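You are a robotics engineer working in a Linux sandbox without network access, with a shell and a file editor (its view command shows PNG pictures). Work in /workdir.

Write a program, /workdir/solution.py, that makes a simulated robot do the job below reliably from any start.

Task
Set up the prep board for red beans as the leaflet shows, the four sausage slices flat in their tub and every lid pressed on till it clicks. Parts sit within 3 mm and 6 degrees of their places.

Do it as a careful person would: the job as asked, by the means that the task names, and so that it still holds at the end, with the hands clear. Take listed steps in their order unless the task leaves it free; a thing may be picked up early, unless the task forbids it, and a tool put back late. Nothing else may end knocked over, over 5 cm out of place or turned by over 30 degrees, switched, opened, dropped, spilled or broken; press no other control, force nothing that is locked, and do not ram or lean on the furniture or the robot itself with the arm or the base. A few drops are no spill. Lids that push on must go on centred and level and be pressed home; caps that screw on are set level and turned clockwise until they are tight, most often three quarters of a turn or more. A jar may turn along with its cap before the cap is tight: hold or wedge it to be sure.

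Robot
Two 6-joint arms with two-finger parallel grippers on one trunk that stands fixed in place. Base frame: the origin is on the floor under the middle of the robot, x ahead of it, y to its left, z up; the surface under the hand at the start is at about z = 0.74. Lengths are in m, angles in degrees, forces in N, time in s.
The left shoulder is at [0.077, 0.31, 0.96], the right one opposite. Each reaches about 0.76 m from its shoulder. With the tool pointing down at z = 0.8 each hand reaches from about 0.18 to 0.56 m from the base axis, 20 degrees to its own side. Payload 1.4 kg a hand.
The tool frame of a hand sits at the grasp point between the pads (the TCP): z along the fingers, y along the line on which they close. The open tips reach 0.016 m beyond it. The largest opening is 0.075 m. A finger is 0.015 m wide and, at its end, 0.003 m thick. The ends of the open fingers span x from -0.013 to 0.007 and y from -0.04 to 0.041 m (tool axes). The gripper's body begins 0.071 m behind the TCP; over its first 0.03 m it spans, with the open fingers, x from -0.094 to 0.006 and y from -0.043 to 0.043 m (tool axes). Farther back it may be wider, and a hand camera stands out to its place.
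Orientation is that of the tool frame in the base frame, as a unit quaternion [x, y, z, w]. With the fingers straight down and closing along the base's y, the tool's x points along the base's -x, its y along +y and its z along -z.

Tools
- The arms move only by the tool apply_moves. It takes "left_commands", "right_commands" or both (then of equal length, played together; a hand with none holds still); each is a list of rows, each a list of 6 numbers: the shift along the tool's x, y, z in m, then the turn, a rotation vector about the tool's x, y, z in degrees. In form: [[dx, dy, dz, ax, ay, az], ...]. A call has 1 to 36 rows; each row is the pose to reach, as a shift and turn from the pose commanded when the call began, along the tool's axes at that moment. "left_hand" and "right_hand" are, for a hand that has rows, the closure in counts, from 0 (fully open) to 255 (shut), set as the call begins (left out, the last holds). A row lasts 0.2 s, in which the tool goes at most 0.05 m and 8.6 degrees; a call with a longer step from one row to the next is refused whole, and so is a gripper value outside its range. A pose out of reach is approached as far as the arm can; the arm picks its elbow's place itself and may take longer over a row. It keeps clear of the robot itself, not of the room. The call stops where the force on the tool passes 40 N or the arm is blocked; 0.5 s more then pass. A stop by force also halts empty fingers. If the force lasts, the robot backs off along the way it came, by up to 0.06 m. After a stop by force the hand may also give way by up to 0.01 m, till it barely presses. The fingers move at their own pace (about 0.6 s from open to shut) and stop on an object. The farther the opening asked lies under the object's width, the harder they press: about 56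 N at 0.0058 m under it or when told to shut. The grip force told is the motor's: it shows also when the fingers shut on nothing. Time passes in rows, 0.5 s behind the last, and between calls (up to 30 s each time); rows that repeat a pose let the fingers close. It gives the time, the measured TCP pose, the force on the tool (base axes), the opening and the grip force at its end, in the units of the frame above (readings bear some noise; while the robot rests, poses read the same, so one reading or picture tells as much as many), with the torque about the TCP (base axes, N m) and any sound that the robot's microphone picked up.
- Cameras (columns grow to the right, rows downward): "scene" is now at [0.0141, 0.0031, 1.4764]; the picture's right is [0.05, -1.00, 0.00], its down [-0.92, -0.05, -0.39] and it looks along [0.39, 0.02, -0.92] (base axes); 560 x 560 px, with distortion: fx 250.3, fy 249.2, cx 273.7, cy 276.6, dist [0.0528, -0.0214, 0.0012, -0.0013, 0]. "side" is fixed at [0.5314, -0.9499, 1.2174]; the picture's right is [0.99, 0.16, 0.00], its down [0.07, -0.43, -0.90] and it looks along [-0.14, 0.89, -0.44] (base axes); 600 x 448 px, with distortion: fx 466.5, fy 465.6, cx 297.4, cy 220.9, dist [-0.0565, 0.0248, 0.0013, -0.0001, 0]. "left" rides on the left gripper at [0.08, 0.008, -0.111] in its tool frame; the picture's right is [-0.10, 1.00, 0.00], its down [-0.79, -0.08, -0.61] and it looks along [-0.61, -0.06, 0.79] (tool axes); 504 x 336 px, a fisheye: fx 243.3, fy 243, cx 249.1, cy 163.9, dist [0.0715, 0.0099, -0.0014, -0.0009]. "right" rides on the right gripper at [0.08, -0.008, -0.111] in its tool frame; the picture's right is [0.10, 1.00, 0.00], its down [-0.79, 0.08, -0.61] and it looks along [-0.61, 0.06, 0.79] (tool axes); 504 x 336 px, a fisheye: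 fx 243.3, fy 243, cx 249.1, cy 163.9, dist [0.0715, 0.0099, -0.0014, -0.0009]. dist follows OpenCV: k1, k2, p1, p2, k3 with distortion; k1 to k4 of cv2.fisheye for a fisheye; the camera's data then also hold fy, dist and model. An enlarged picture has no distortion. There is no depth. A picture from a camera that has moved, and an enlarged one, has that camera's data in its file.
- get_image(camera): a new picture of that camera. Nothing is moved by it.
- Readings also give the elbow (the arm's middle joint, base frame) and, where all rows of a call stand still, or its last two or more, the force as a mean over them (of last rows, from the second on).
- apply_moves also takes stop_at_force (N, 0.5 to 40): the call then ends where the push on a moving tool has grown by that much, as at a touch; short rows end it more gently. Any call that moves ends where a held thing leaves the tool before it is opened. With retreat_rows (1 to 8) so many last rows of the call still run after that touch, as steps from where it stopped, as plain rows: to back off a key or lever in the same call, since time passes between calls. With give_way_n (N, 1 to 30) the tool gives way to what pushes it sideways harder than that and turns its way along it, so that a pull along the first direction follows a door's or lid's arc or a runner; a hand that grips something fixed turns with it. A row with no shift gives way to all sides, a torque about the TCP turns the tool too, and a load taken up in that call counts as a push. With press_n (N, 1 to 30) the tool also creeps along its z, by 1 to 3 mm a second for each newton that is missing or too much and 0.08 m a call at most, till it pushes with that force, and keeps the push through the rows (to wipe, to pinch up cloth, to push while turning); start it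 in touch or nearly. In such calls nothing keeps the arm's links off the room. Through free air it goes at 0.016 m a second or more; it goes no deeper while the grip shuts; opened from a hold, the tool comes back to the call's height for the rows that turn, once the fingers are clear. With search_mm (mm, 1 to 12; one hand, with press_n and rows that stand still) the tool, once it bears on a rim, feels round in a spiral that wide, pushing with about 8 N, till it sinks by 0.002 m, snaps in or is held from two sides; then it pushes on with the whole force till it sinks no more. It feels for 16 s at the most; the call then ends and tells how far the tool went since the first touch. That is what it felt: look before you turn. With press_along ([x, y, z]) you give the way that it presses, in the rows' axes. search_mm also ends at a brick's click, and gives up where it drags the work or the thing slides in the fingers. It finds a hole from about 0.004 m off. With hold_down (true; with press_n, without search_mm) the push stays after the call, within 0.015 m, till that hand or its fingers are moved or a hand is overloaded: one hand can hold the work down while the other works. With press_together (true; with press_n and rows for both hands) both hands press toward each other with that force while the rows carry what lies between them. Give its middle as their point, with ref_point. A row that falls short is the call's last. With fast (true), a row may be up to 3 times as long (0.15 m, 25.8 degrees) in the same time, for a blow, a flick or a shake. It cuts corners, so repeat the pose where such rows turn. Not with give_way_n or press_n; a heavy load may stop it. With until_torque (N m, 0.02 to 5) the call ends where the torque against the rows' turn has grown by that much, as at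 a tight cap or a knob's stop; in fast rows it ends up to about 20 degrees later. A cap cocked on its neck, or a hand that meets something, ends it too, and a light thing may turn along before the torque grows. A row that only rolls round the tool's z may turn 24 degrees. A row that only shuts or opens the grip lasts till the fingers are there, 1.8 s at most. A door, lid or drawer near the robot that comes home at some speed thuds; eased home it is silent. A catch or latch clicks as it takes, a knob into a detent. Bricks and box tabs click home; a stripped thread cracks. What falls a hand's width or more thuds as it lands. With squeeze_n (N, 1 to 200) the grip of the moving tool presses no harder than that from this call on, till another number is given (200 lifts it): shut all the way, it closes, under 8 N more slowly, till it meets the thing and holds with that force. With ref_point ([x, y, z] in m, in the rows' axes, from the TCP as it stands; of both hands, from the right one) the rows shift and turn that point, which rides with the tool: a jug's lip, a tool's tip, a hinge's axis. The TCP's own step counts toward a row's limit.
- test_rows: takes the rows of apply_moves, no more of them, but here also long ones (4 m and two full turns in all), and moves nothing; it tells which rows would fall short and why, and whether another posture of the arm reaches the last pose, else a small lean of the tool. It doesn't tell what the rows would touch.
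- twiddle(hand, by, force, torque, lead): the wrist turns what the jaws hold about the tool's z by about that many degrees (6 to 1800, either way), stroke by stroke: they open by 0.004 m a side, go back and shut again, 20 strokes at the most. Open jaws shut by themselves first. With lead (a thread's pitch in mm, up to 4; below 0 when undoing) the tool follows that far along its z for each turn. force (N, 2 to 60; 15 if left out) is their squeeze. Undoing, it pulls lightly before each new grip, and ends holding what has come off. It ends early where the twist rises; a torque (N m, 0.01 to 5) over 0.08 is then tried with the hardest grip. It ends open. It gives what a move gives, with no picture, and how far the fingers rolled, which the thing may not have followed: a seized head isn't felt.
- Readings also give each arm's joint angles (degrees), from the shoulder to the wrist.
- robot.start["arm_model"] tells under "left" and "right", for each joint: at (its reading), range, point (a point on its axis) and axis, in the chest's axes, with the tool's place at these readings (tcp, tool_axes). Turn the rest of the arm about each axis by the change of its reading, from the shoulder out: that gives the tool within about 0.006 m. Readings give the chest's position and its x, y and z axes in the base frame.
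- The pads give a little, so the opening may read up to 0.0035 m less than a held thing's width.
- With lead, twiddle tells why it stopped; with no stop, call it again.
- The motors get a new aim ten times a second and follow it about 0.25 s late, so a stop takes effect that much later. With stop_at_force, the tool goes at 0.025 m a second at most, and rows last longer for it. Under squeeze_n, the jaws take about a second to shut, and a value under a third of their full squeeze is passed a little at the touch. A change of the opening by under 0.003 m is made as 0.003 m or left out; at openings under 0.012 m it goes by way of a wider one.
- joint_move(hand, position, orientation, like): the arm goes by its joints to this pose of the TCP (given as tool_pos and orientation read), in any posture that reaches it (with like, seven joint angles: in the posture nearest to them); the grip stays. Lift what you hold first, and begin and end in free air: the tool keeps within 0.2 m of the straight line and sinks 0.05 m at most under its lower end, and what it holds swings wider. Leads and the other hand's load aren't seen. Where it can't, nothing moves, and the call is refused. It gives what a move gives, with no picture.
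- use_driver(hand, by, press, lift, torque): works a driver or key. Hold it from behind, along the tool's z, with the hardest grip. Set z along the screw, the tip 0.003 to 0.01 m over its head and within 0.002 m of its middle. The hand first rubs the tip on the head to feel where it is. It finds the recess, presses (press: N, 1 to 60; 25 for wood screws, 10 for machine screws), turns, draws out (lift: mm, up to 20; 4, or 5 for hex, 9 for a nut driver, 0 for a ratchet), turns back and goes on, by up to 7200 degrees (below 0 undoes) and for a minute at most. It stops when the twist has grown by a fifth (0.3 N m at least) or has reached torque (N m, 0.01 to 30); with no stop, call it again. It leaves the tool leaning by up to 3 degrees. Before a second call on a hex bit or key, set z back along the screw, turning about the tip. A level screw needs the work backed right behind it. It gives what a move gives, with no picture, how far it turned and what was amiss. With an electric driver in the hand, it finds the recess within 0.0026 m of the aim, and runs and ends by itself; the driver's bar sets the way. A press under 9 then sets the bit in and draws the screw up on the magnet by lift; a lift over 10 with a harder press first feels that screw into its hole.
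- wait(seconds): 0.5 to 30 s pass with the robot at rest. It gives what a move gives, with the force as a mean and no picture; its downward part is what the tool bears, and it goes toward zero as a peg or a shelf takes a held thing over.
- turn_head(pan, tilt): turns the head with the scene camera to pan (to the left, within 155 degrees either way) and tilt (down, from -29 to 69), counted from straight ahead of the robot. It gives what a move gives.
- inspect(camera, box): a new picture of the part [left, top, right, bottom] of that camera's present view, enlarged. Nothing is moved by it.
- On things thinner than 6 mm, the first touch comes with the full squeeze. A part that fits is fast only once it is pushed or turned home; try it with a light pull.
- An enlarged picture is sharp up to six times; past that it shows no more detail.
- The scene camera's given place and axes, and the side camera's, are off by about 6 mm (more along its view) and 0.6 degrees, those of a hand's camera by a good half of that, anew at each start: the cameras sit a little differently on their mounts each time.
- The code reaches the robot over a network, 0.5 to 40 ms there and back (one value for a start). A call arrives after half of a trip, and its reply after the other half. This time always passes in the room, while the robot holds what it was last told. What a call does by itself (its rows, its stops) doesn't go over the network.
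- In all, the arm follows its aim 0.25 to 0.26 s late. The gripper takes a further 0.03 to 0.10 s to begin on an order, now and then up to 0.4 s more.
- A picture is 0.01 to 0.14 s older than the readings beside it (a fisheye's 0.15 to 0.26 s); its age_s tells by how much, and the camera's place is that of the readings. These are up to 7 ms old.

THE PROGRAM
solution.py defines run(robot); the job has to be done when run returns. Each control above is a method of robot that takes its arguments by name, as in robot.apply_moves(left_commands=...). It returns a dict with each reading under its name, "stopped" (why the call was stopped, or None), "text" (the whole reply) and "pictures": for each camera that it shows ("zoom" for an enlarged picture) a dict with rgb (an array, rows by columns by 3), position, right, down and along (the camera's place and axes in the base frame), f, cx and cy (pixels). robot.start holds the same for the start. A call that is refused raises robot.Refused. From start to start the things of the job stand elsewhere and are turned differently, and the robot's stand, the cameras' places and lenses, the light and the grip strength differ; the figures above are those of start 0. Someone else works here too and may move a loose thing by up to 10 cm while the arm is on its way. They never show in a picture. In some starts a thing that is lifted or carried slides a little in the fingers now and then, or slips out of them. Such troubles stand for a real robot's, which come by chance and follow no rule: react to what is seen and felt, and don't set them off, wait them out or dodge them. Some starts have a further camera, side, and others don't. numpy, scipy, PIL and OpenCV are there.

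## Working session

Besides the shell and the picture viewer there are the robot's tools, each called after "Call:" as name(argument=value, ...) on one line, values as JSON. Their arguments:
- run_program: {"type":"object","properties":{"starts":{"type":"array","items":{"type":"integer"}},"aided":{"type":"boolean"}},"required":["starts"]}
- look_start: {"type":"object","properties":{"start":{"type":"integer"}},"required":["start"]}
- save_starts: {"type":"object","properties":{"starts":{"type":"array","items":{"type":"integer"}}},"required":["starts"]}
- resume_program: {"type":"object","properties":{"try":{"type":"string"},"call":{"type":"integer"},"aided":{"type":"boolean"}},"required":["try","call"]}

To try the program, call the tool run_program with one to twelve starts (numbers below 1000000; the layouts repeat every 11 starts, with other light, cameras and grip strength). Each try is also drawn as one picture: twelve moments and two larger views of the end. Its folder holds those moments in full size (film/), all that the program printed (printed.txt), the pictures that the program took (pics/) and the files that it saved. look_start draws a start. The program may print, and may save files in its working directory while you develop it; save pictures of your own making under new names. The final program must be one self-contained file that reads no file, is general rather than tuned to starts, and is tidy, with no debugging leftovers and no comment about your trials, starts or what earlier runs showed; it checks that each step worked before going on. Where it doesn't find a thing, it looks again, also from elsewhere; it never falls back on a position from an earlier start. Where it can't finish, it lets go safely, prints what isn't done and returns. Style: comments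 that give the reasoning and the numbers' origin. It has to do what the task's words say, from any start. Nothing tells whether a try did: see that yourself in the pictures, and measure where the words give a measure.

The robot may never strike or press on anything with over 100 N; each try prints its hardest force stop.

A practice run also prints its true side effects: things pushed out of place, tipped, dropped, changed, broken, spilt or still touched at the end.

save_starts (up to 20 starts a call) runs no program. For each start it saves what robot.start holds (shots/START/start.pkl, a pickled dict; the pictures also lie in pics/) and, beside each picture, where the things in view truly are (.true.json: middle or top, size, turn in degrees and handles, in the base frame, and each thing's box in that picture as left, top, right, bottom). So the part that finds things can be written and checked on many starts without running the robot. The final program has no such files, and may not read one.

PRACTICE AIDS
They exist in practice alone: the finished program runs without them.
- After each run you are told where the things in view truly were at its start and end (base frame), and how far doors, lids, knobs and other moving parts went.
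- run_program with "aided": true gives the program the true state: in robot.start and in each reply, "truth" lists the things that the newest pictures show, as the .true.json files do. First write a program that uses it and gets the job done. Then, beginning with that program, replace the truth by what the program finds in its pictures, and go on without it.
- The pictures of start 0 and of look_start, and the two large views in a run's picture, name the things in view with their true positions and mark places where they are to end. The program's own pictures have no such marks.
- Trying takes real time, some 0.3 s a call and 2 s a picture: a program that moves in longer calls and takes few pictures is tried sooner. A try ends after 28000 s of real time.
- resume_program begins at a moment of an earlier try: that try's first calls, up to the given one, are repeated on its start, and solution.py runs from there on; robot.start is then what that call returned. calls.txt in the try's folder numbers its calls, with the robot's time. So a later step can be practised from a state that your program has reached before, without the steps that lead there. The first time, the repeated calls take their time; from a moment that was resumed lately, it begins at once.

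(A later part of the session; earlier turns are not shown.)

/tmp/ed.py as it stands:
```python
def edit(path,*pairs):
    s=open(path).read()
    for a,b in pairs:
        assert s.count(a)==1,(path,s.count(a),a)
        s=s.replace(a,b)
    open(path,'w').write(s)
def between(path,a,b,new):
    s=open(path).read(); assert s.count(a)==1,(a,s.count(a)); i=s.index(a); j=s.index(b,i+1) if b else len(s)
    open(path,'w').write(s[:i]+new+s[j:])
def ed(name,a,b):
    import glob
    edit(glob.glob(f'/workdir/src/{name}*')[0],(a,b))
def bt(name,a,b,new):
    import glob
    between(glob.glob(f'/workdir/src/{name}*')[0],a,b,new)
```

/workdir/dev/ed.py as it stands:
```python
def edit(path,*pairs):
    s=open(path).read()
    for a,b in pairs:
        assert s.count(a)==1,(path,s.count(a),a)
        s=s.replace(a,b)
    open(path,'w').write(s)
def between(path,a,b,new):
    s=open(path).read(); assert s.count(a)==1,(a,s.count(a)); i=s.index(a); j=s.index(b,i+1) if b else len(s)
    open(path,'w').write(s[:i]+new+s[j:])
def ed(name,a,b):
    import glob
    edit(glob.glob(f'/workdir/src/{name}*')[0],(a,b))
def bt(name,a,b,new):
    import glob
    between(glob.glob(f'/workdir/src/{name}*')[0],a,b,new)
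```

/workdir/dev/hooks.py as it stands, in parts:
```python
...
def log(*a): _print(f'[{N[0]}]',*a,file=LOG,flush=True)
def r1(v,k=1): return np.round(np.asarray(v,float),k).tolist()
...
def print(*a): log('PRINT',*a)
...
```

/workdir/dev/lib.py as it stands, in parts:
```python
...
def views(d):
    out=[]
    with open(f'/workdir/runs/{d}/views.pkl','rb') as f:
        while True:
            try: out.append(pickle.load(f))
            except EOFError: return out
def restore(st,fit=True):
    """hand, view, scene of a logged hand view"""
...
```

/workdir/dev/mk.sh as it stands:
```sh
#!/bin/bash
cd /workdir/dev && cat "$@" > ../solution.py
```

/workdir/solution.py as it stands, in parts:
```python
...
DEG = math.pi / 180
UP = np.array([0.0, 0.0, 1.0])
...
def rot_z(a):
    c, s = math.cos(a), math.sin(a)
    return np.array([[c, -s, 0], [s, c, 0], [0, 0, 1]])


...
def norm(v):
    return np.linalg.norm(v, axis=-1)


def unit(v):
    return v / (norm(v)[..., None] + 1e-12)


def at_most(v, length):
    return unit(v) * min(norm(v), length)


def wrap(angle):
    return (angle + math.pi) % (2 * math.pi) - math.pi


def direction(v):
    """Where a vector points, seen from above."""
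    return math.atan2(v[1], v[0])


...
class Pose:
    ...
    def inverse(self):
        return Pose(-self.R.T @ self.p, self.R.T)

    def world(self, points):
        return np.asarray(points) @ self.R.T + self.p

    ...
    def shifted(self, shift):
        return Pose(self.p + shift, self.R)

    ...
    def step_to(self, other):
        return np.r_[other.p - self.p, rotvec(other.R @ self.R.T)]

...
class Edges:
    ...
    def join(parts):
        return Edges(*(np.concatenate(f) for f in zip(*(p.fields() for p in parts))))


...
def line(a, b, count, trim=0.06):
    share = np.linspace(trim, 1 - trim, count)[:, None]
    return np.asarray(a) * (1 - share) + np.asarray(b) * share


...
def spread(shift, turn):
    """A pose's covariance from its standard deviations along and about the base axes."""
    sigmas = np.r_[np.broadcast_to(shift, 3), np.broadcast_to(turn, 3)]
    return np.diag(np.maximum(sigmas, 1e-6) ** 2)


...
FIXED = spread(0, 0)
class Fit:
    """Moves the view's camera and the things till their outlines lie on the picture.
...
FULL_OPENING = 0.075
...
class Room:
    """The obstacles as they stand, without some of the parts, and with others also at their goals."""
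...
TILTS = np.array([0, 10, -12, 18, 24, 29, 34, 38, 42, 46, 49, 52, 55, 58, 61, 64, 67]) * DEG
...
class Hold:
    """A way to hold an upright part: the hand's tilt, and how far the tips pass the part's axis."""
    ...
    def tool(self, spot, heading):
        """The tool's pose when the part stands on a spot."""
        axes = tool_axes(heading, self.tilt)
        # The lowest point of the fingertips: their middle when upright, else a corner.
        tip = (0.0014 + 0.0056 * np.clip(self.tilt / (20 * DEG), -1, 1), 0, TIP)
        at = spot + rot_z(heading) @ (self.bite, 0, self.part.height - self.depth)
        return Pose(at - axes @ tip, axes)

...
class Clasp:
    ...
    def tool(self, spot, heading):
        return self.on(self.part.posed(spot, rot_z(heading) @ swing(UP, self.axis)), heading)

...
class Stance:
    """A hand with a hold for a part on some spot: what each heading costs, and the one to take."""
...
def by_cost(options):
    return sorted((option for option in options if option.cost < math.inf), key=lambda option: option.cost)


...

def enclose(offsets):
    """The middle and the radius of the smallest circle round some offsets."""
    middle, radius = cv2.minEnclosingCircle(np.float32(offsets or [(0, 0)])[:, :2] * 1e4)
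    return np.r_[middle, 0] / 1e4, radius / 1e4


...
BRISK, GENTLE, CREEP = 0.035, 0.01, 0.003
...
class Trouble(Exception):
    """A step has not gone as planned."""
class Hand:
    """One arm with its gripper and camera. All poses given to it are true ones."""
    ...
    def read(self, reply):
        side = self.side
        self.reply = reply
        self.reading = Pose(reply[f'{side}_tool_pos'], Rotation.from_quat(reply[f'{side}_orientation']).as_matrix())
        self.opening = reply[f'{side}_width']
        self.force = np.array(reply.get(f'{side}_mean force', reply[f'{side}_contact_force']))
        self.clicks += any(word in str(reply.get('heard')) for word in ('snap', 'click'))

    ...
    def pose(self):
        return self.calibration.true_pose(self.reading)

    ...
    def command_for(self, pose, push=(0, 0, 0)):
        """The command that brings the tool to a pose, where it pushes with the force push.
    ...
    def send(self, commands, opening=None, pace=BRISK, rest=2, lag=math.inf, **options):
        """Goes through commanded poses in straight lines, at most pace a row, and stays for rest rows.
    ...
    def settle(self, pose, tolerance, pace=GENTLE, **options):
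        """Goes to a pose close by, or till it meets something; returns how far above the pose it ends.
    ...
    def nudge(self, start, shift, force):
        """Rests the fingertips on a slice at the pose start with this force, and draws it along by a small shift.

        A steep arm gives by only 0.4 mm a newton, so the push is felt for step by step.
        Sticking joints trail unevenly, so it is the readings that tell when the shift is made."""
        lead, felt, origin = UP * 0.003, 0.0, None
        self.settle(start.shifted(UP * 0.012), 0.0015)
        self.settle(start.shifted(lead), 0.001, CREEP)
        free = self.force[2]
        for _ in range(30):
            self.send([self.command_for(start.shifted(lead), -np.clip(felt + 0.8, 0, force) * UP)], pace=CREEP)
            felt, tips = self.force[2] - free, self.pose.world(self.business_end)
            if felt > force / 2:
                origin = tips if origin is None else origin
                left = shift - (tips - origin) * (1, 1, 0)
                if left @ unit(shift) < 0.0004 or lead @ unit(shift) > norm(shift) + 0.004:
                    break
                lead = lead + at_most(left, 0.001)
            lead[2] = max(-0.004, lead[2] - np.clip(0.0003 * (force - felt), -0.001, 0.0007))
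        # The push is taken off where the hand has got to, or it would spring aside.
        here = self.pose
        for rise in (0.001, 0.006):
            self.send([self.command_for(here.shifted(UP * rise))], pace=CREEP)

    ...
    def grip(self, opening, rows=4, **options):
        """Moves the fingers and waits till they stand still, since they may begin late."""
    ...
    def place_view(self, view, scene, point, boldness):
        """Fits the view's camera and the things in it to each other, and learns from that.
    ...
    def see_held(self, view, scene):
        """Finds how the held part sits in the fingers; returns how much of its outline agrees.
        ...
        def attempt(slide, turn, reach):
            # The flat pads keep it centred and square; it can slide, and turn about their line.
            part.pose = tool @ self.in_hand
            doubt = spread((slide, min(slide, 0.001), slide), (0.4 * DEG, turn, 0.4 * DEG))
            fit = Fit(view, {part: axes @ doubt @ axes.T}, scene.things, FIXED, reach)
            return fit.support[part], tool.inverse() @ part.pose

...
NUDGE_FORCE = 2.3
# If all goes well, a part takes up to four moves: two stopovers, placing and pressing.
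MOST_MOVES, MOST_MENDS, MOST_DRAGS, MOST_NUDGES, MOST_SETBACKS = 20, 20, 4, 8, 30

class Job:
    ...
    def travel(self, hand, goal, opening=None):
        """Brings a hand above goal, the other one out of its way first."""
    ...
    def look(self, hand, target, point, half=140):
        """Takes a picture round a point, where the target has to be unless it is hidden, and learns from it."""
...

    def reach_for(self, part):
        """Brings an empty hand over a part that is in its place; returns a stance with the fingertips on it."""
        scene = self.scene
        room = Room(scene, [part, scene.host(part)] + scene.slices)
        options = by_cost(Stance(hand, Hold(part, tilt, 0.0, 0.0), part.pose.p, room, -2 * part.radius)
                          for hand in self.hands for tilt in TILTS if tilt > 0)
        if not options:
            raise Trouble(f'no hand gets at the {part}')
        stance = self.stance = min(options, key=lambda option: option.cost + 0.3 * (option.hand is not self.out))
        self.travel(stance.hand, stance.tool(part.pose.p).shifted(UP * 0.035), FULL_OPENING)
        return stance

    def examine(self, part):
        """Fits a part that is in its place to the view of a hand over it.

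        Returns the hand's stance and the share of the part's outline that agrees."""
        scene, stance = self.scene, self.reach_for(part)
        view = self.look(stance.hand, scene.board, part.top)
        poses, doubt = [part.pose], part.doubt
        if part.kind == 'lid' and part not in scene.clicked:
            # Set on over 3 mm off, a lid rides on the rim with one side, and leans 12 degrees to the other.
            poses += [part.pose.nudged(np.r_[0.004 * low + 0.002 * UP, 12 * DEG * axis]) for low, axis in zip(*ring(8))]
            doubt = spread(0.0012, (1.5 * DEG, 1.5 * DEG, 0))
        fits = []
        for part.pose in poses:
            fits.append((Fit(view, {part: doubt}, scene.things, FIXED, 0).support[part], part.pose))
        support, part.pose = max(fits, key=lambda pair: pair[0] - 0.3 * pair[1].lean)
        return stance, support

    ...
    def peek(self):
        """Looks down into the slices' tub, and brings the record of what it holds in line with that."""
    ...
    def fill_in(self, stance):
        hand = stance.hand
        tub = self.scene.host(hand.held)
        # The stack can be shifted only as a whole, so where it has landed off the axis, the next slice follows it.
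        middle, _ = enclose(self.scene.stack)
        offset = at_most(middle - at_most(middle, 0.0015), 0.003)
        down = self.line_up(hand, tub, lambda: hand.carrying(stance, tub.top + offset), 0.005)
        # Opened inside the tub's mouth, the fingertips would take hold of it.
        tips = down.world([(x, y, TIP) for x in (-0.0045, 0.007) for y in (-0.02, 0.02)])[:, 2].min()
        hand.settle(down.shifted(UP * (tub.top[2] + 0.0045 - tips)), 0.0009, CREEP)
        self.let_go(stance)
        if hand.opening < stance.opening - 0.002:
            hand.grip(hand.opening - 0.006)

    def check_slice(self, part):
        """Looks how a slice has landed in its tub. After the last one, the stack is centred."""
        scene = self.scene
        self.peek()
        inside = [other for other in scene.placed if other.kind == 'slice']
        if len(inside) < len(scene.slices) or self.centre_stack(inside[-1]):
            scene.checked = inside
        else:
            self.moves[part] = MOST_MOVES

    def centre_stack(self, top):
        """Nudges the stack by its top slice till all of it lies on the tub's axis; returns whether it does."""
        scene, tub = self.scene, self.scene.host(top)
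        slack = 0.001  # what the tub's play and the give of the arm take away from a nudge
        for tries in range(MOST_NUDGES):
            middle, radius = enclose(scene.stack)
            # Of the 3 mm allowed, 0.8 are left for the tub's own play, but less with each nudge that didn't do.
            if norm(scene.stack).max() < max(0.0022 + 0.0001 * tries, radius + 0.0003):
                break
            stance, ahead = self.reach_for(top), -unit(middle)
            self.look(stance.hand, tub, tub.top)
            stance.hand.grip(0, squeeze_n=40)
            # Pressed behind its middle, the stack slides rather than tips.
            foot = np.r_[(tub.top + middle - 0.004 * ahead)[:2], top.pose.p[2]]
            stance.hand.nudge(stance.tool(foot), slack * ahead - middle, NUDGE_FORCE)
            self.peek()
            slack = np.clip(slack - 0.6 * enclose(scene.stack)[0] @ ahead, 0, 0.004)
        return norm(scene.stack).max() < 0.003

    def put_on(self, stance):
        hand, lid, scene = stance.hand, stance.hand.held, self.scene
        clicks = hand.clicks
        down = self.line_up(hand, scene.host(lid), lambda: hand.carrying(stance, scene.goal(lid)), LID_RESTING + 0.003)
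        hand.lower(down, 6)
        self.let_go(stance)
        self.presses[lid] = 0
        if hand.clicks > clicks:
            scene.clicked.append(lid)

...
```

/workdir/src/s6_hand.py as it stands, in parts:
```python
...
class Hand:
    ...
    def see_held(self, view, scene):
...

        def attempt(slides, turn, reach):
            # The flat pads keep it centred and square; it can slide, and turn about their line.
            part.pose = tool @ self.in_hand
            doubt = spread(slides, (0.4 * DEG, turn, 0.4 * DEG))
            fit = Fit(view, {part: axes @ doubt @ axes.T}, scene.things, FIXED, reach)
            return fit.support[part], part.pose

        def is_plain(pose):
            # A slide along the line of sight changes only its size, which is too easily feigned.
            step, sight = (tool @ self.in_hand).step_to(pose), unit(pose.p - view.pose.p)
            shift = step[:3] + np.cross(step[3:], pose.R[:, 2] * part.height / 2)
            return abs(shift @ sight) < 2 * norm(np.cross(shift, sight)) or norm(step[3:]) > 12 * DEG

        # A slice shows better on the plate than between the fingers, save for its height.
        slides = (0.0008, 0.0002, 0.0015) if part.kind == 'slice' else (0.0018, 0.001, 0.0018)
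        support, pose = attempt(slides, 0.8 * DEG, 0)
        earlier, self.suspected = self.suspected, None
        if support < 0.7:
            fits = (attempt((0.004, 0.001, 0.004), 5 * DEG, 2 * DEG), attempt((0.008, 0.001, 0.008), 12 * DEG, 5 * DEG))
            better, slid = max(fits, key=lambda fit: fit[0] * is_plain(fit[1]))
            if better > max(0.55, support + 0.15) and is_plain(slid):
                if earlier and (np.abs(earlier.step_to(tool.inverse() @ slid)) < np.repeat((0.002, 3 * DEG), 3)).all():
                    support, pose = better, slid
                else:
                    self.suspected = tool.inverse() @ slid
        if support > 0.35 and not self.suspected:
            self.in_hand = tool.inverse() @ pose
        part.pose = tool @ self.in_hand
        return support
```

```bash
cd /workdir/dev; python - <<'E'
from ed import *
bt('s6',"        def attempt(slides, turn, reach):",None,'''        def attempt(slides, turn, reach):
            # The flat pads keep it centred and square; it can slide, and turn about their line.
            part.pose = tool @ self.in_hand
            doubt = spread(slides, (0.4 * DEG, turn, 0.4 * DEG))
            fit = Fit(view, {part: axes @ doubt @ axes.T}, scene.things, FIXED, reach)
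            return fit.support[part], tool.inverse() @ part.pose

        def is_plain(slid):
            # A slide along the line of sight changes only its size, which is too easily feigned.
            before, after = (pose.world(UP * part.height / 2) for pose in (self.in_hand, slid))
            shift, sight = after - before, unit(before - self.mount.p)
            turn = norm(self.in_hand.step_to(slid)[3:])
            return abs(shift @ sight) < 2 * norm(np.cross(shift, sight)) or turn > 12 * DEG

        # A slice shows better on the plate than between the fingers, save for its height.
        slides = (0.0008, 0.0002, 0.0015) if part.kind == 'slice' else (0.0018, 0.001, 0.0018)
        support, in_hand = attempt(slides, 0.8 * DEG, 0)
        earlier, self.suspected = self.suspected, None
        if support < 0.7:
            fits = attempt((0.004, 0.001, 0.004), 5 * DEG, 2 * DEG), attempt((0.008, 0.001, 0.008), 12 * DEG, 5 * DEG)
            better, slid = max(fits, key=lambda pair: pair[0] * is_plain(pair[1]))
            if better > max(0.55, support + 0.15) and is_plain(slid):
                if earlier and (np.abs(earlier.step_to(slid)) < np.repeat((0.002, 3 * DEG), 3)).all():
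                    support, in_hand = better, slid
                else:
                    self.suspected = slid
        if support > 0.35 and not self.suspected:
            self.in_hand = in_hand
        part.pose = tool @ self.in_hand
        return support


''')
ed('s5','def enclose(offsets):','''def plan_touch(hands, scene, part, at_hand):
    """A stance with the shut fingertips on a part that is in its place, or None."""
    host = scene.host(part)
    room = Room(scene, [part, host] + scene.slices)
    # The fingers' backs slant by 26 degrees. To reach down into a tub, they keep to the middle of its mouth.
    depth = max(0.0, host.top[2] - part.top[2]) if host else 0.0
    bites = 1.2 * depth * np.tan(TILTS - 26 * DEG)
    options = by_cost(Stance(hand, Hold(part, tilt, bite, 0.0), part.pose.p, room, -2 * part.radius)
                      for hand in hands for tilt, bite in zip(TILTS, bites) if tilt > 0 and abs(bite) < 0.006)
    return min(options, key=lambda option: option.cost + 0.3 * (option.hand is not at_hand), default=None)


def enclose(offsets):''')
bt('s7','    def reach_for(self, part):','        view = self.look(stance.hand, scene.board, part.top)','''    def examine(self, part):
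        """Fits a part that is in its place to the view of a hand over it.

        Returns the hand's stance and the share of the part's outline that agrees."""
        scene = self.scene
        stance = plan_touch(self.hands, scene, part, self.out)
        if not stance:
            raise Trouble(f'no hand gets at the {part}')
        self.stance = stance
        self.travel(stance.hand, stance.tool(part.pose.p).shifted(UP * 0.035), FULL_OPENING)
''')
bt('s7','    def check_slice(self, part):','    def put_on(','''    def check_slice(self, part):
        """Looks how a slice has landed in its tub, and centres the stack if need be."""
        scene = self.scene
        self.peek()
        inside = [other for other in scene.placed if other.kind == 'slice']
        if self.centre_stack(inside[-1]) or len(inside) < len(scene.slices):
            scene.checked = inside
        else:
            self.moves[part] = MOST_MOVES

    def centre_stack(self, top):
        """Nudges the stack by its top slice till all of it lies near the tub's axis; returns whether it does."""
        scene, tub = self.scene, self.scene.host(top)
        for _ in range(MOST_NUDGES):
            # Each nudge shears the stack a little, so it is left alone while it is well within the 3 mm.
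            middle, radius = enclose(scene.stack)
            needed = norm(scene.stack).max() > max(0.0027, radius + 0.0005)
            stance = needed and plan_touch(self.hands, scene, top, self.out)
            if not stance:
                break
            self.nudge_stack(stance, middle, -middle)
        return norm(scene.stack).max() < 0.003

    def nudge_stack(self, stance, middle, shift):
        hand, top, tub = stance.hand, stance.hold.part, self.scene.tubs[-1]
        mouth = UP * (tub.top[2] - top.top[2])
        self.travel(hand, stance.tool(top.pose.p).shifted(mouth + UP * 0.03), FULL_OPENING)
        self.look(hand, tub, tub.top)
        hand.grip(0, squeeze_n=40)
        start = stance.tool(np.r_[tub.top[:2], top.pose.p[2]] - shift / 2)
        hand.settle(start.shifted(mouth + UP * 0.006), 0.0015)
        hand.nudge(start, shift, NUDGE_FORCE)
        self.peek()

''')
ed('s7',"MOST_SETBACKS = 20, 20, 4, 8, 30","MOST_SETBACKS = 20, 20, 4, 3, 30")
ed('s7',"offset = at_most(middle - at_most(middle, 0.0015), 0.003)","offset = at_most(middle - at_most(middle, 0.0018), 0.002)")
ed('s6',"        self.settle(start.shifted(UP * 0.012), 0.0015)\n        self.settle(start.shifted(lead)","        self.settle(start.shifted(lead)")
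E
cat > x18.py <<'E'
# only the red tub and the slices; some dropped off; extra nudges on 2- and 3-stacks; ends by raising
LIMIT[:]=[560,1250]
_RN=np.random.default_rng(); _K=[_RN.integers(4)]
_fi=Job.fill_in; _carrying=Hand.carrying
def fill_in(self,stance):
    if len(self.scene.stack)==_K[0]:
        off=rot_z(_RN.uniform(0,6.28))@(.0038,0,0); log('OFF',r1(off*1e3)); tub=self.scene.tubs[-1]
        Hand.carrying=lambda h,st,spot:_carrying(h,st,tub.top+off)
    try: _fi(self,stance)
    finally: Hand.carrying=_carrying
Job.fill_in=fill_in
def nudge(self,start,shift,force):
    mode=_RN.integers(3); k=0 if mode==2 else 1
    lead, felt, origin = UP * 0.003, 0.0, None
    self.settle(start.shifted(lead), 0.001, CREEP)
    free = self.force[2]; tr=[]
    def note():
        d=(self.pose.world(self.business_end)-start.world(self.business_end))*1e3; tr.append(f'({d[0]:.1f},{d[1]:.1f},{d[2]:.1f}|{self.force[2]-free:.1f})')
    for _ in range(30):
        self.send([self.command_for(start.shifted(lead), -k*np.clip(felt + 0.8, 0, force) * UP)], pace=CREEP); note()
        felt, tips = self.force[2] - free, self.pose.world(self.business_end)
        if felt > force / 2:
            origin = tips if origin is None else origin
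            left = shift - (tips - origin) * (1, 1, 0)
            if left @ unit(shift) < 0.0004 or lead @ unit(shift) > norm(shift) + 0.004:
                break
            lead = lead + at_most(left, 0.001)
        lead[2] = max(-0.004-.004*(1-k), lead[2] - np.clip(0.0003 * (force - felt), -0.001, 0.0007))
    if mode==0:
        here = self.pose
        for rise in (0.001, 0.006):
            self.send([self.command_for(here.shifted(UP * rise))], pace=CREEP); note()
    else:
        self.send([self.command.shifted(UP*.012)],pace=.012); note()
    log('NUDGED mode',mode,' '.join(tr)); _M[0]=mode
Hand.nudge=nudge; _M=[0]
_ns=Job.nudge_stack
def nudge_stack(self,st,middle,shift):
    n=len(self.scene.stack); b=self.scene.stack[-1].copy(); _ns(self,st,middle,shift); d=self.scene.stack[min(n,len(self.scene.stack))-1]-b; u=unit(shift)
    log('RESULT n',n,'mode',_M[0],'tilt',round(st.hold.tilt/DEG),'rel',round(wrap(direction(shift)-st.heading)/DEG),'want',r1(norm(shift)*1e3),'got',r1(d@u*1e3),r1(d@np.cross(UP,u)*1e3),'err_fw',r1((d-shift)@rot_z(st.heading)[:,0]*1e3))
Job.nudge_stack=nudge_stack
_cs=Job.centre_stack
def centre_stack(self,top):
    ok=_cs(self,top); log('CENTRED',len(self.scene.stack),ok)
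    if len(self.scene.stack) in (2,3):
        for i in range(3):
            st=plan_touch(self.hands,self.scene,top,self.out)
            if not st: log('NO STANCE'); break
            m=enclose(self.scene.stack)[0]
            shift=-m if norm(m)>.0012 else rot_z(_RN.uniform(0,6.28))[:,0]*.002
            if i==2 and norm(m)<=.0012: break
            self.nudge_stack(st,m,shift)
        ok=_cs(self,top); log('CENTRED',len(self.scene.stack),ok)
    return ok
Job.centre_stack=centre_stack
_run=run
def run(robot):
    Job.tidy_up=lambda j,f=Job.tidy_up:(j.mends.update({l:MOST_MENDS for l in j.scene.lids+j.scene.jars+j.scene.tubs[:3]}),f(j))[1]
    def pending(j,f=Job.pending):
        for p in j.scene.tubs[:3]+j.scene.lids+j.scene.jars: j.moves[p]=MOST_MOVES
        return f(j)
    Job.pending=pending; Job.report=lambda j:None
    _run(robot)
    raise SystemExit('experiment over')
E
./mk.sh ../src/s*.py hooks.py x18.py; python -c "import ast;ast.parse(open('../solution.py').read())"; python - <<'E'
from lib import *
for run,ns in (('052_start74',(113,115,117,119)),('032_start45',(418,420)),('040_start74',(226,228)),('035_start53',(127,129))):
    for st in views(run):
        if st['n'] in ns and st['held'] is not None:
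            h,v,sc,_=restore(st,False); h.place_view(v,sc,st['point'],8); a=h.in_hand; s=h.see_held(v,sc)
            print(run,st['n'],round(s,2),(a.step_to(h.suspected or h.in_hand)*[1e3,1e3,1e3,57,57,57]).round(1),bool(h.suspected))
E
grep -n -B3 -A1 "^# The job" final_046.py
```

```text
052_start74 113 0.7 [-0.6 -0.  -0.7 -0.1  0.3  0.1] False
052_start74 115 0.54 [ 0.2 -0.   0.7 -0.   1.5  0. ] False
052_start74 117 0.51 [ 0.2 -0.2  2.1  0.   4.1 -0. ] True
052_start74 119 0.56 [ 0.1 -0.1  0.9 -0.   1.5  0.1] False
032_start45 418 0.19 [  1.5  -1.7 -10.1  -0.1 -28.2  -0.4] True
032_start45 420 0.21 [  2.3  -1.4 -12.3  -0.1 -28.5  -0.6] True
040_start74 226 0.23 [-2.3 -0.1 -3.5  0.  -0.1 -0. ] True
040_start74 228 0.25 [-1.8  0.2 -4.1 -0.   0.3  0. ] True
035_start53 127 0.52 [-0.2 -0.6  6.5 -0.  -2.   0. ] True
035_start53 129 0.55 [-0.1 -0.5  6.4 -0.1 -2.   0. ] True
2171-        part.pose = tool @ self.in_hand
2172-        return support
2173-# ---------------------------------------------------------------------------
2174:# The job
2175-# ---------------------------------------------------------------------------
```

Call:
run_program(starts=[67,68,69,70,71,73], aided=true)

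```text
start 67: the program crashed; ended at 505 s after 273 calls; force stops 0; side effects: none; picture: runs/053_start67/film.png
truly, at the start (base frame, m): prep board middle [0.567, 0.129, 0.751], turned -90.0 degrees; celery tub middle [0.423, 0.383, 0.77], turned 139.0 degrees; pepper tub middle [0.387, 0.503, 0.77], turned 14.0 degrees; onion tub middle [0.686, 0.367, 0.77], turned -16.0 degrees; sausage tub middle [0.373, 0.243, 0.77], turned 48.0 degrees; cajun seasoning jar middle [0.47, 0.537, 0.768], turned 66.0 degrees; black pepper jar middle [0.503, 0.392, 0.768], turned 152.0 degrees; bouillon jar middle [0.5, 0.46, 0.768], turned -15.0 degrees; thyme jar middle [0.688, 0.041, 0.768], turned -123.0 degrees; thick sausage slice middle [0.337, 0.139, 0.746], turned 9.0 degrees; thick sausage slice middle [0.694, 0.161, 0.746], turned 26.0 degrees; thick sausage slice middle [0.356, -0.111, 0.746], turned 60.0 degrees; thick sausage slice middle [0.429, -0.405, 0.746], turned 142.0 degrees; tub lid middle [0.675, -0.1, 0.747], turned 106.0 degrees; tub lid middle [0.685, -0.248, 0.747], turned -145.0 degrees; tub lid middle [0.791, -0.362, 0.747], turned 68.0 degrees
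truly, at the end (base frame, m): prep board middle [0.567, 0.129, 0.751], turned -90.0 degrees; celery tub middle [0.423, 0.383, 0.77], turned 139.0 degrees; pepper tub middle [0.387, 0.503, 0.77], turned 14.0 degrees; onion tub middle [0.686, 0.367, 0.77], turned -16.0 degrees; sausage tub middle [0.609, 0.01, 0.778], turned 59.0 degrees; cajun seasoning jar middle [0.47, 0.537, 0.768], turned 66.0 degrees; black pepper jar middle [0.503, 0.392, 0.768], turned 152.0 degrees; bouillon jar middle [0.5, 0.46, 0.768], turned -15.0 degrees; thyme jar middle [0.688, 0.041, 0.768], turned -123.0 degrees; thick sausage slice middle [0.609, 0.009, 0.758], turned 49.0 degrees; thick sausage slice middle [0.61, 0.011, 0.771], turned 5.0 degrees; thick sausage slice middle [0.61, 0.007, 0.796], turned 80.0 degrees; thick sausage slice middle [0.611, 0.009, 0.783], turned -178.0 degrees; tub lid middle [0.675, -0.1, 0.747], turned 106.0 degrees; tub lid middle [0.685, -0.248, 0.747], turned -145.0 degrees; tub lid middle [0.791, -0.362, 0.747], turned 68.0 degrees
experiment over

start 68: the program crashed; ended at 889 s after 475 calls; force stops 0; side effects: none; picture: runs/053_start68/film.png
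truly, at the start (base frame, m): prep board middle [0.431, -0.012, 0.751], turned -176.0 degrees; celery tub middle [0.343, 0.364, 0.77], turned 56.0 degrees; pepper tub middle [0.366, 0.14, 0.77], turned -16.0 degrees; onion tub middle [0.707, 0.389, 0.77], turned -75.0 degrees; sausage tub middle [0.49, 0.407, 0.77], turned -149.0 degrees; cajun seasoning jar middle [0.476, 0.198, 0.768], turned -157.0 degrees; black pepper jar middle [0.76, 0.238, 0.768], turned -154.0 degrees; bouillon jar middle [0.668, 0.069, 0.768], turned -45.0 degrees; thyme jar middle [0.639, 0.278, 0.768], turned -116.0 degrees; thick sausage slice middle [0.516, -0.517, 0.746], turned 40.0 degrees; thick sausage slice middle [0.664, -0.119, 0.746], turned 72.0 degrees; thick sausage slice middle [0.617, -0.29, 0.746], turned 154.0 degrees; thick sausage slice middle [0.304, -0.309, 0.746], turned 83.0 degrees; tub lid middle [0.563, -0.445, 0.747], turned 89.0 degrees; tub lid middle [0.735, -0.446, 0.747], turned -49.0 degrees; tub lid middle [0.393, -0.471, 0.747], turned 68.0 degrees
truly, at the end (base frame, m): prep board middle [0.431, -0.012, 0.751], turned -176.0 degrees; celery tub middle [0.343, 0.364, 0.77], turned 56.0 degrees; pepper tub middle [0.366, 0.14, 0.77], turned -16.0 degrees; onion tub middle [0.707, 0.389, 0.77], turned -75.0 degrees; sausage tub middle [0.313, -0.063, 0.778], turned 141.0 degrees; cajun seasoning jar middle [0.476, 0.198, 0.768], turned -157.0 degrees; black pepper jar middle [0.76, 0.238, 0.768], turned -154.0 degrees; bouillon jar middle [0.668, 0.069, 0.768], turned -45.0 degrees; thyme jar middle [0.639, 0.278, 0.768], turned -116.0 degrees; thick sausage slice middle [0.312, -0.065, 0.758], turned 109.0 degrees; thick sausage slice middle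 [0.313, -0.064, 0.796], turned 102.0 degrees; thick sausage slice middle [0.31, -0.066, 0.771], turned -168.0 degrees; thick sausage slice middle [0.316, -0.062, 0.783], turned 83.0 degrees; tub lid middle [0.563, -0.445, 0.747], turned 89.0 degrees; tub lid middle [0.735, -0.446, 0.747], turned -49.0 degrees; tub lid middle [0.393, -0.471, 0.747], turned 68.0 degrees
experiment over

start 69: the program crashed; ended at 715 s after 374 calls; force stops 0; side effects: none; picture: runs/053_start69/film.png
truly, at the start (base frame, m): prep board middle [0.449, -0.002, 0.751], turned 6.0 degrees; celery tub middle [0.694, 0.233, 0.77], turned 101.0 degrees; pepper tub middle [0.363, 0.323, 0.77], turned 133.0 degrees; onion tub middle [0.664, 0.383, 0.77], turned 155.0 degrees; sausage tub middle [0.462, 0.158, 0.77], turned -29.0 degrees; cajun seasoning jar middle [0.511, 0.308, 0.768], turned 41.0 degrees; black pepper jar middle [0.692, 0.145, 0.768], turned -93.0 degrees; bouillon jar middle [0.459, 0.495, 0.768], turned -171.0 degrees; thyme jar middle [0.364, 0.194, 0.768], turned 41.0 degrees; thick sausage slice middle [0.553, -0.261, 0.75], turned -85.0 degrees; thick sausage slice middle [0.585, -0.352, 0.746], turned -8.0 degrees; thick sausage slice middle [0.39, -0.283, 0.746], turned -80.0 degrees; thick sausage slice middle [0.673, -0.024, 0.746], turned -40.0 degrees; tub lid middle [0.674, -0.238, 0.747], turned 115.0 degrees; tub lid middle [0.751, -0.393, 0.747], turned 78.0 degrees; tub lid middle [0.444, -0.392, 0.747], turned 35.0 degrees
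truly, at the end (base frame, m): prep board middle [0.449, -0.002, 0.751], turned 6.0 degrees; celery tub middle [0.694, 0.233, 0.77], turned 101.0 degrees; pepper tub middle [0.363, 0.323, 0.77], turned 133.0 degrees; onion tub middle [0.664, 0.383, 0.77], turned 155.0 degrees; sausage tub middle [0.563, 0.051, 0.778], turned -40.0 degrees; cajun seasoning jar middle [0.511, 0.308, 0.768], turned 41.0 degrees; black pepper jar middle [0.692, 0.145, 0.768], turned -93.0 degrees; bouillon jar middle [0.459, 0.495, 0.768], turned -171.0 degrees; thyme jar middle [0.364, 0.194, 0.768], turned 41.0 degrees; thick sausage slice middle [0.562, 0.049, 0.796], turned -46.0 degrees; thick sausage slice middle [0.561, 0.049, 0.771], turned 44.0 degrees; thick sausage slice middle [0.561, 0.052, 0.758], turned -78.0 degrees; thick sausage slice middle [0.563, 0.05, 0.783], turned -29.0 degrees; tub lid middle [0.674, -0.238, 0.747], turned 115.0 degrees; tub lid middle [0.751, -0.393, 0.747], turned 78.0 degrees; tub lid middle [0.444, -0.392, 0.747], turned 35.0 degrees
experiment over

start 70: the program crashed; ended at 873 s after 485 calls; force stops 0; side effects: none; picture: runs/053_start70/film.png
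truly, at the start (base frame, m): prep board middle [0.457, -0.002, 0.751], turned -6.0 degrees; celery tub middle [0.506, 0.371, 0.77], turned -66.0 degrees; pepper tub middle [0.375, 0.213, 0.77], turned 59.0 degrees; onion tub middle [0.615, 0.158, 0.77], turned -8.0 degrees; sausage tub middle [0.724, 0.371, 0.77], turned -94.0 degrees; cajun seasoning jar middle [0.527, 0.173, 0.768], turned -42.0 degrees; black pepper jar middle [0.512, 0.477, 0.768], turned 97.0 degrees; bouillon jar middle [0.292, 0.267, 0.768], turned -121.0 degrees; thyme jar middle [0.642, 0.364, 0.768], turned -57.0 degrees; thick sausage slice middle [0.464, -0.4, 0.746], turned 6.0 degrees; thick sausage slice middle [0.647, -0.153, 0.746], turned -140.0 degrees; thick sausage slice middle [0.384, -0.144, 0.746], turned 126.0 degrees; thick sausage slice middle [0.536, -0.244, 0.75], turned 87.0 degrees; tub lid middle [0.282, -0.265, 0.747], turned -134.0 degrees; tub lid middle [0.676, -0.396, 0.747], turned -102.0 degrees; tub lid middle [0.734, -0.506, 0.747], turned 86.0 degrees
truly, at the end (base frame, m): prep board middle [0.457, -0.002, 0.751], turned -6.0 degrees; celery tub middle [0.506, 0.371, 0.77], turned -66.0 degrees; pepper tub middle [0.375, 0.213, 0.77], turned 59.0 degrees; onion tub middle [0.615, 0.158, 0.77], turned -8.0 degrees; sausage tub middle [0.58, 0.028, 0.778], turned -106.0 degrees; cajun seasoning jar middle [0.527, 0.173, 0.768], turned -42.0 degrees; black pepper jar middle [0.512, 0.477, 0.768], turned 97.0 degrees; bouillon jar middle [0.292, 0.267, 0.768], turned -121.0 degrees; thyme jar middle [0.642, 0.364, 0.768], turned -57.0 degrees; thick sausage slice middle [0.582, 0.029, 0.796], turned 55.0 degrees; thick sausage slice middle [0.575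, 0.026, 0.758], turned -140.0 degrees; thick sausage slice middle [0.576, 0.025, 0.771], turned 178.0 degrees; thick sausage slice middle [0.577, 0.027, 0.783], turned 116.0 degrees; tub lid middle [0.282, -0.265, 0.747], turned -134.0 degrees; tub lid middle [0.676, -0.396, 0.747], turned -102.0 degrees; tub lid middle [0.734, -0.506, 0.747], turned 86.0 degrees
experiment over

start 71: the program crashed; ended at 812 s after 412 calls; force stops 0; side effects: none; picture: runs/053_start71/film.png
truly, at the start (base frame, m): prep board middle [0.453, 0.022, 0.751], turned 37.0 degrees; celery tub middle [0.663, 0.318, 0.77], turned 38.0 degrees; pepper tub middle [0.561, 0.249, 0.77], turned -141.0 degrees; onion tub middle [0.538, 0.357, 0.77], turned -160.0 degrees; sausage tub middle [0.472, 0.273, 0.77], turned -167.0 degrees; cajun seasoning jar middle [0.398, 0.339, 0.768], turned 22.0 degrees; black pepper jar middle [0.446, 0.475, 0.768], turned 69.0 degrees; bouillon jar middle [0.742, 0.253, 0.768], turned 134.0 degrees; thyme jar middle [0.368, 0.256, 0.768], turned -134.0 degrees; thick sausage slice middle [0.613, -0.198, 0.746], turned 172.0 degrees; thick sausage slice middle [0.519, -0.42, 0.746], turned -109.0 degrees; thick sausage slice middle [0.51, -0.263, 0.751], turned 134.0 degrees; thick sausage slice middle [0.299, -0.291, 0.746], turned 102.0 degrees; tub lid middle [0.692, -0.366, 0.747], turned -21.0 degrees; tub lid middle [0.528, -0.546, 0.747], turned 9.0 degrees; tub lid middle [0.419, -0.481, 0.747], turned 50.0 degrees
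truly, at the end (base frame, m): prep board middle [0.453, 0.022, 0.751], turned 37.0 degrees; celery tub middle [0.663, 0.318, 0.77], turned 38.0 degrees; pepper tub middle [0.561, 0.249, 0.77], turned -141.0 degrees; onion tub middle [0.538, 0.357, 0.77], turned -160.0 degrees; sausage tub middle [0.523, 0.127, 0.778], turned -167.0 degrees; cajun seasoning jar middle [0.398, 0.339, 0.768], turned 22.0 degrees; black pepper jar middle [0.446, 0.475, 0.768], turned 69.0 degrees; bouillon jar middle [0.742, 0.253, 0.768], turned 134.0 degrees; thyme jar middle [0.368, 0.256, 0.768], turned -134.0 degrees; thick sausage slice middle [0.524, 0.125, 0.771], turned -141.0 degrees; thick sausage slice middle [0.522, 0.127, 0.758], turned 10.0 degrees; thick sausage slice middle [0.521, 0.13, 0.796], turned -167.0 degrees; thick sausage slice middle [0.522, 0.125, 0.783], turned 129.0 degrees; tub lid middle [0.692, -0.366, 0.747], turned -21.0 degrees; tub lid middle [0.528, -0.546, 0.747], turned 9.0 degrees; tub lid middle [0.419, -0.481, 0.747], turned 50.0 degrees
experiment over

start 73: the program crashed; ended at 782 s after 433 calls; force stops 0; side effects: none; picture: runs/053_start73/film.png
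truly, at the start (base frame, m): prep board middle [0.438, 0.044, 0.751], turned -172.0 degrees; celery tub middle [0.696, 0.233, 0.77], turned -139.0 degrees; pepper tub middle [0.4, 0.33, 0.77], turned 59.0 degrees; onion tub middle [0.563, -0.146, 0.77], turned 4.0 degrees; sausage tub middle [0.634, 0.423, 0.77], turned -8.0 degrees; cajun seasoning jar middle [0.382, 0.194, 0.768], turned 164.0 degrees; black pepper jar middle [0.615, 0.208, 0.768], turned 22.0 degrees; bouillon jar middle [0.565, 0.351, 0.768], turned 18.0 degrees; thyme jar middle [0.531, 0.21, 0.768], turned -24.0 degrees; thick sausage slice middle [0.523, -0.488, 0.746], turned 78.0 degrees; thick sausage slice middle [0.29, -0.276, 0.746], turned -121.0 degrees; thick sausage slice middle [0.442, -0.305, 0.75], turned -135.0 degrees; thick sausage slice middle [0.431, -0.125, 0.746], turned 170.0 degrees; tub lid middle [0.644, -0.267, 0.747], turned -14.0 degrees; tub lid middle [0.751, -0.373, 0.747], turned -35.0 degrees; tub lid middle [0.387, -0.481, 0.747], turned 43.0 degrees
truly, at the end (base frame, m): prep board middle [0.438, 0.044, 0.751], turned -172.0 degrees; celery tub middle [0.696, 0.233, 0.77], turned -139.0 degrees; pepper tub middle [0.4, 0.33, 0.77], turned 59.0 degrees; onion tub middle [0.563, -0.146, 0.77], turned 4.0 degrees; sausage tub middle [0.324, -0.014, 0.778], turned -67.0 degrees; cajun seasoning jar middle [0.382, 0.194, 0.768], turned 164.0 degrees; black pepper jar middle [0.615, 0.208, 0.768], turned 22.0 degrees; bouillon jar middle [0.565, 0.351, 0.768], turned 18.0 degrees; thyme jar middle [0.531, 0.21, 0.768], turned -24.0 degrees; thick sausage slice middle [0.323, -0.013, 0.758], turned 148.0 degrees; thick sausage slice middle [0.321, -0.016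, 0.771], turned -131.0 degrees; thick sausage slice middle [0.324, -0.013, 0.796], turned -85.0 degrees; thick sausage slice middle [0.324, -0.014, 0.783], turned 170.0 degrees; tub lid middle [0.644, -0.267, 0.747], turned -14.0 degrees; tub lid middle [0.751, -0.373, 0.747], turned -35.0 degrees; tub lid middle [0.387, -0.481, 0.747], turned 43.0 degrees
experiment over
```

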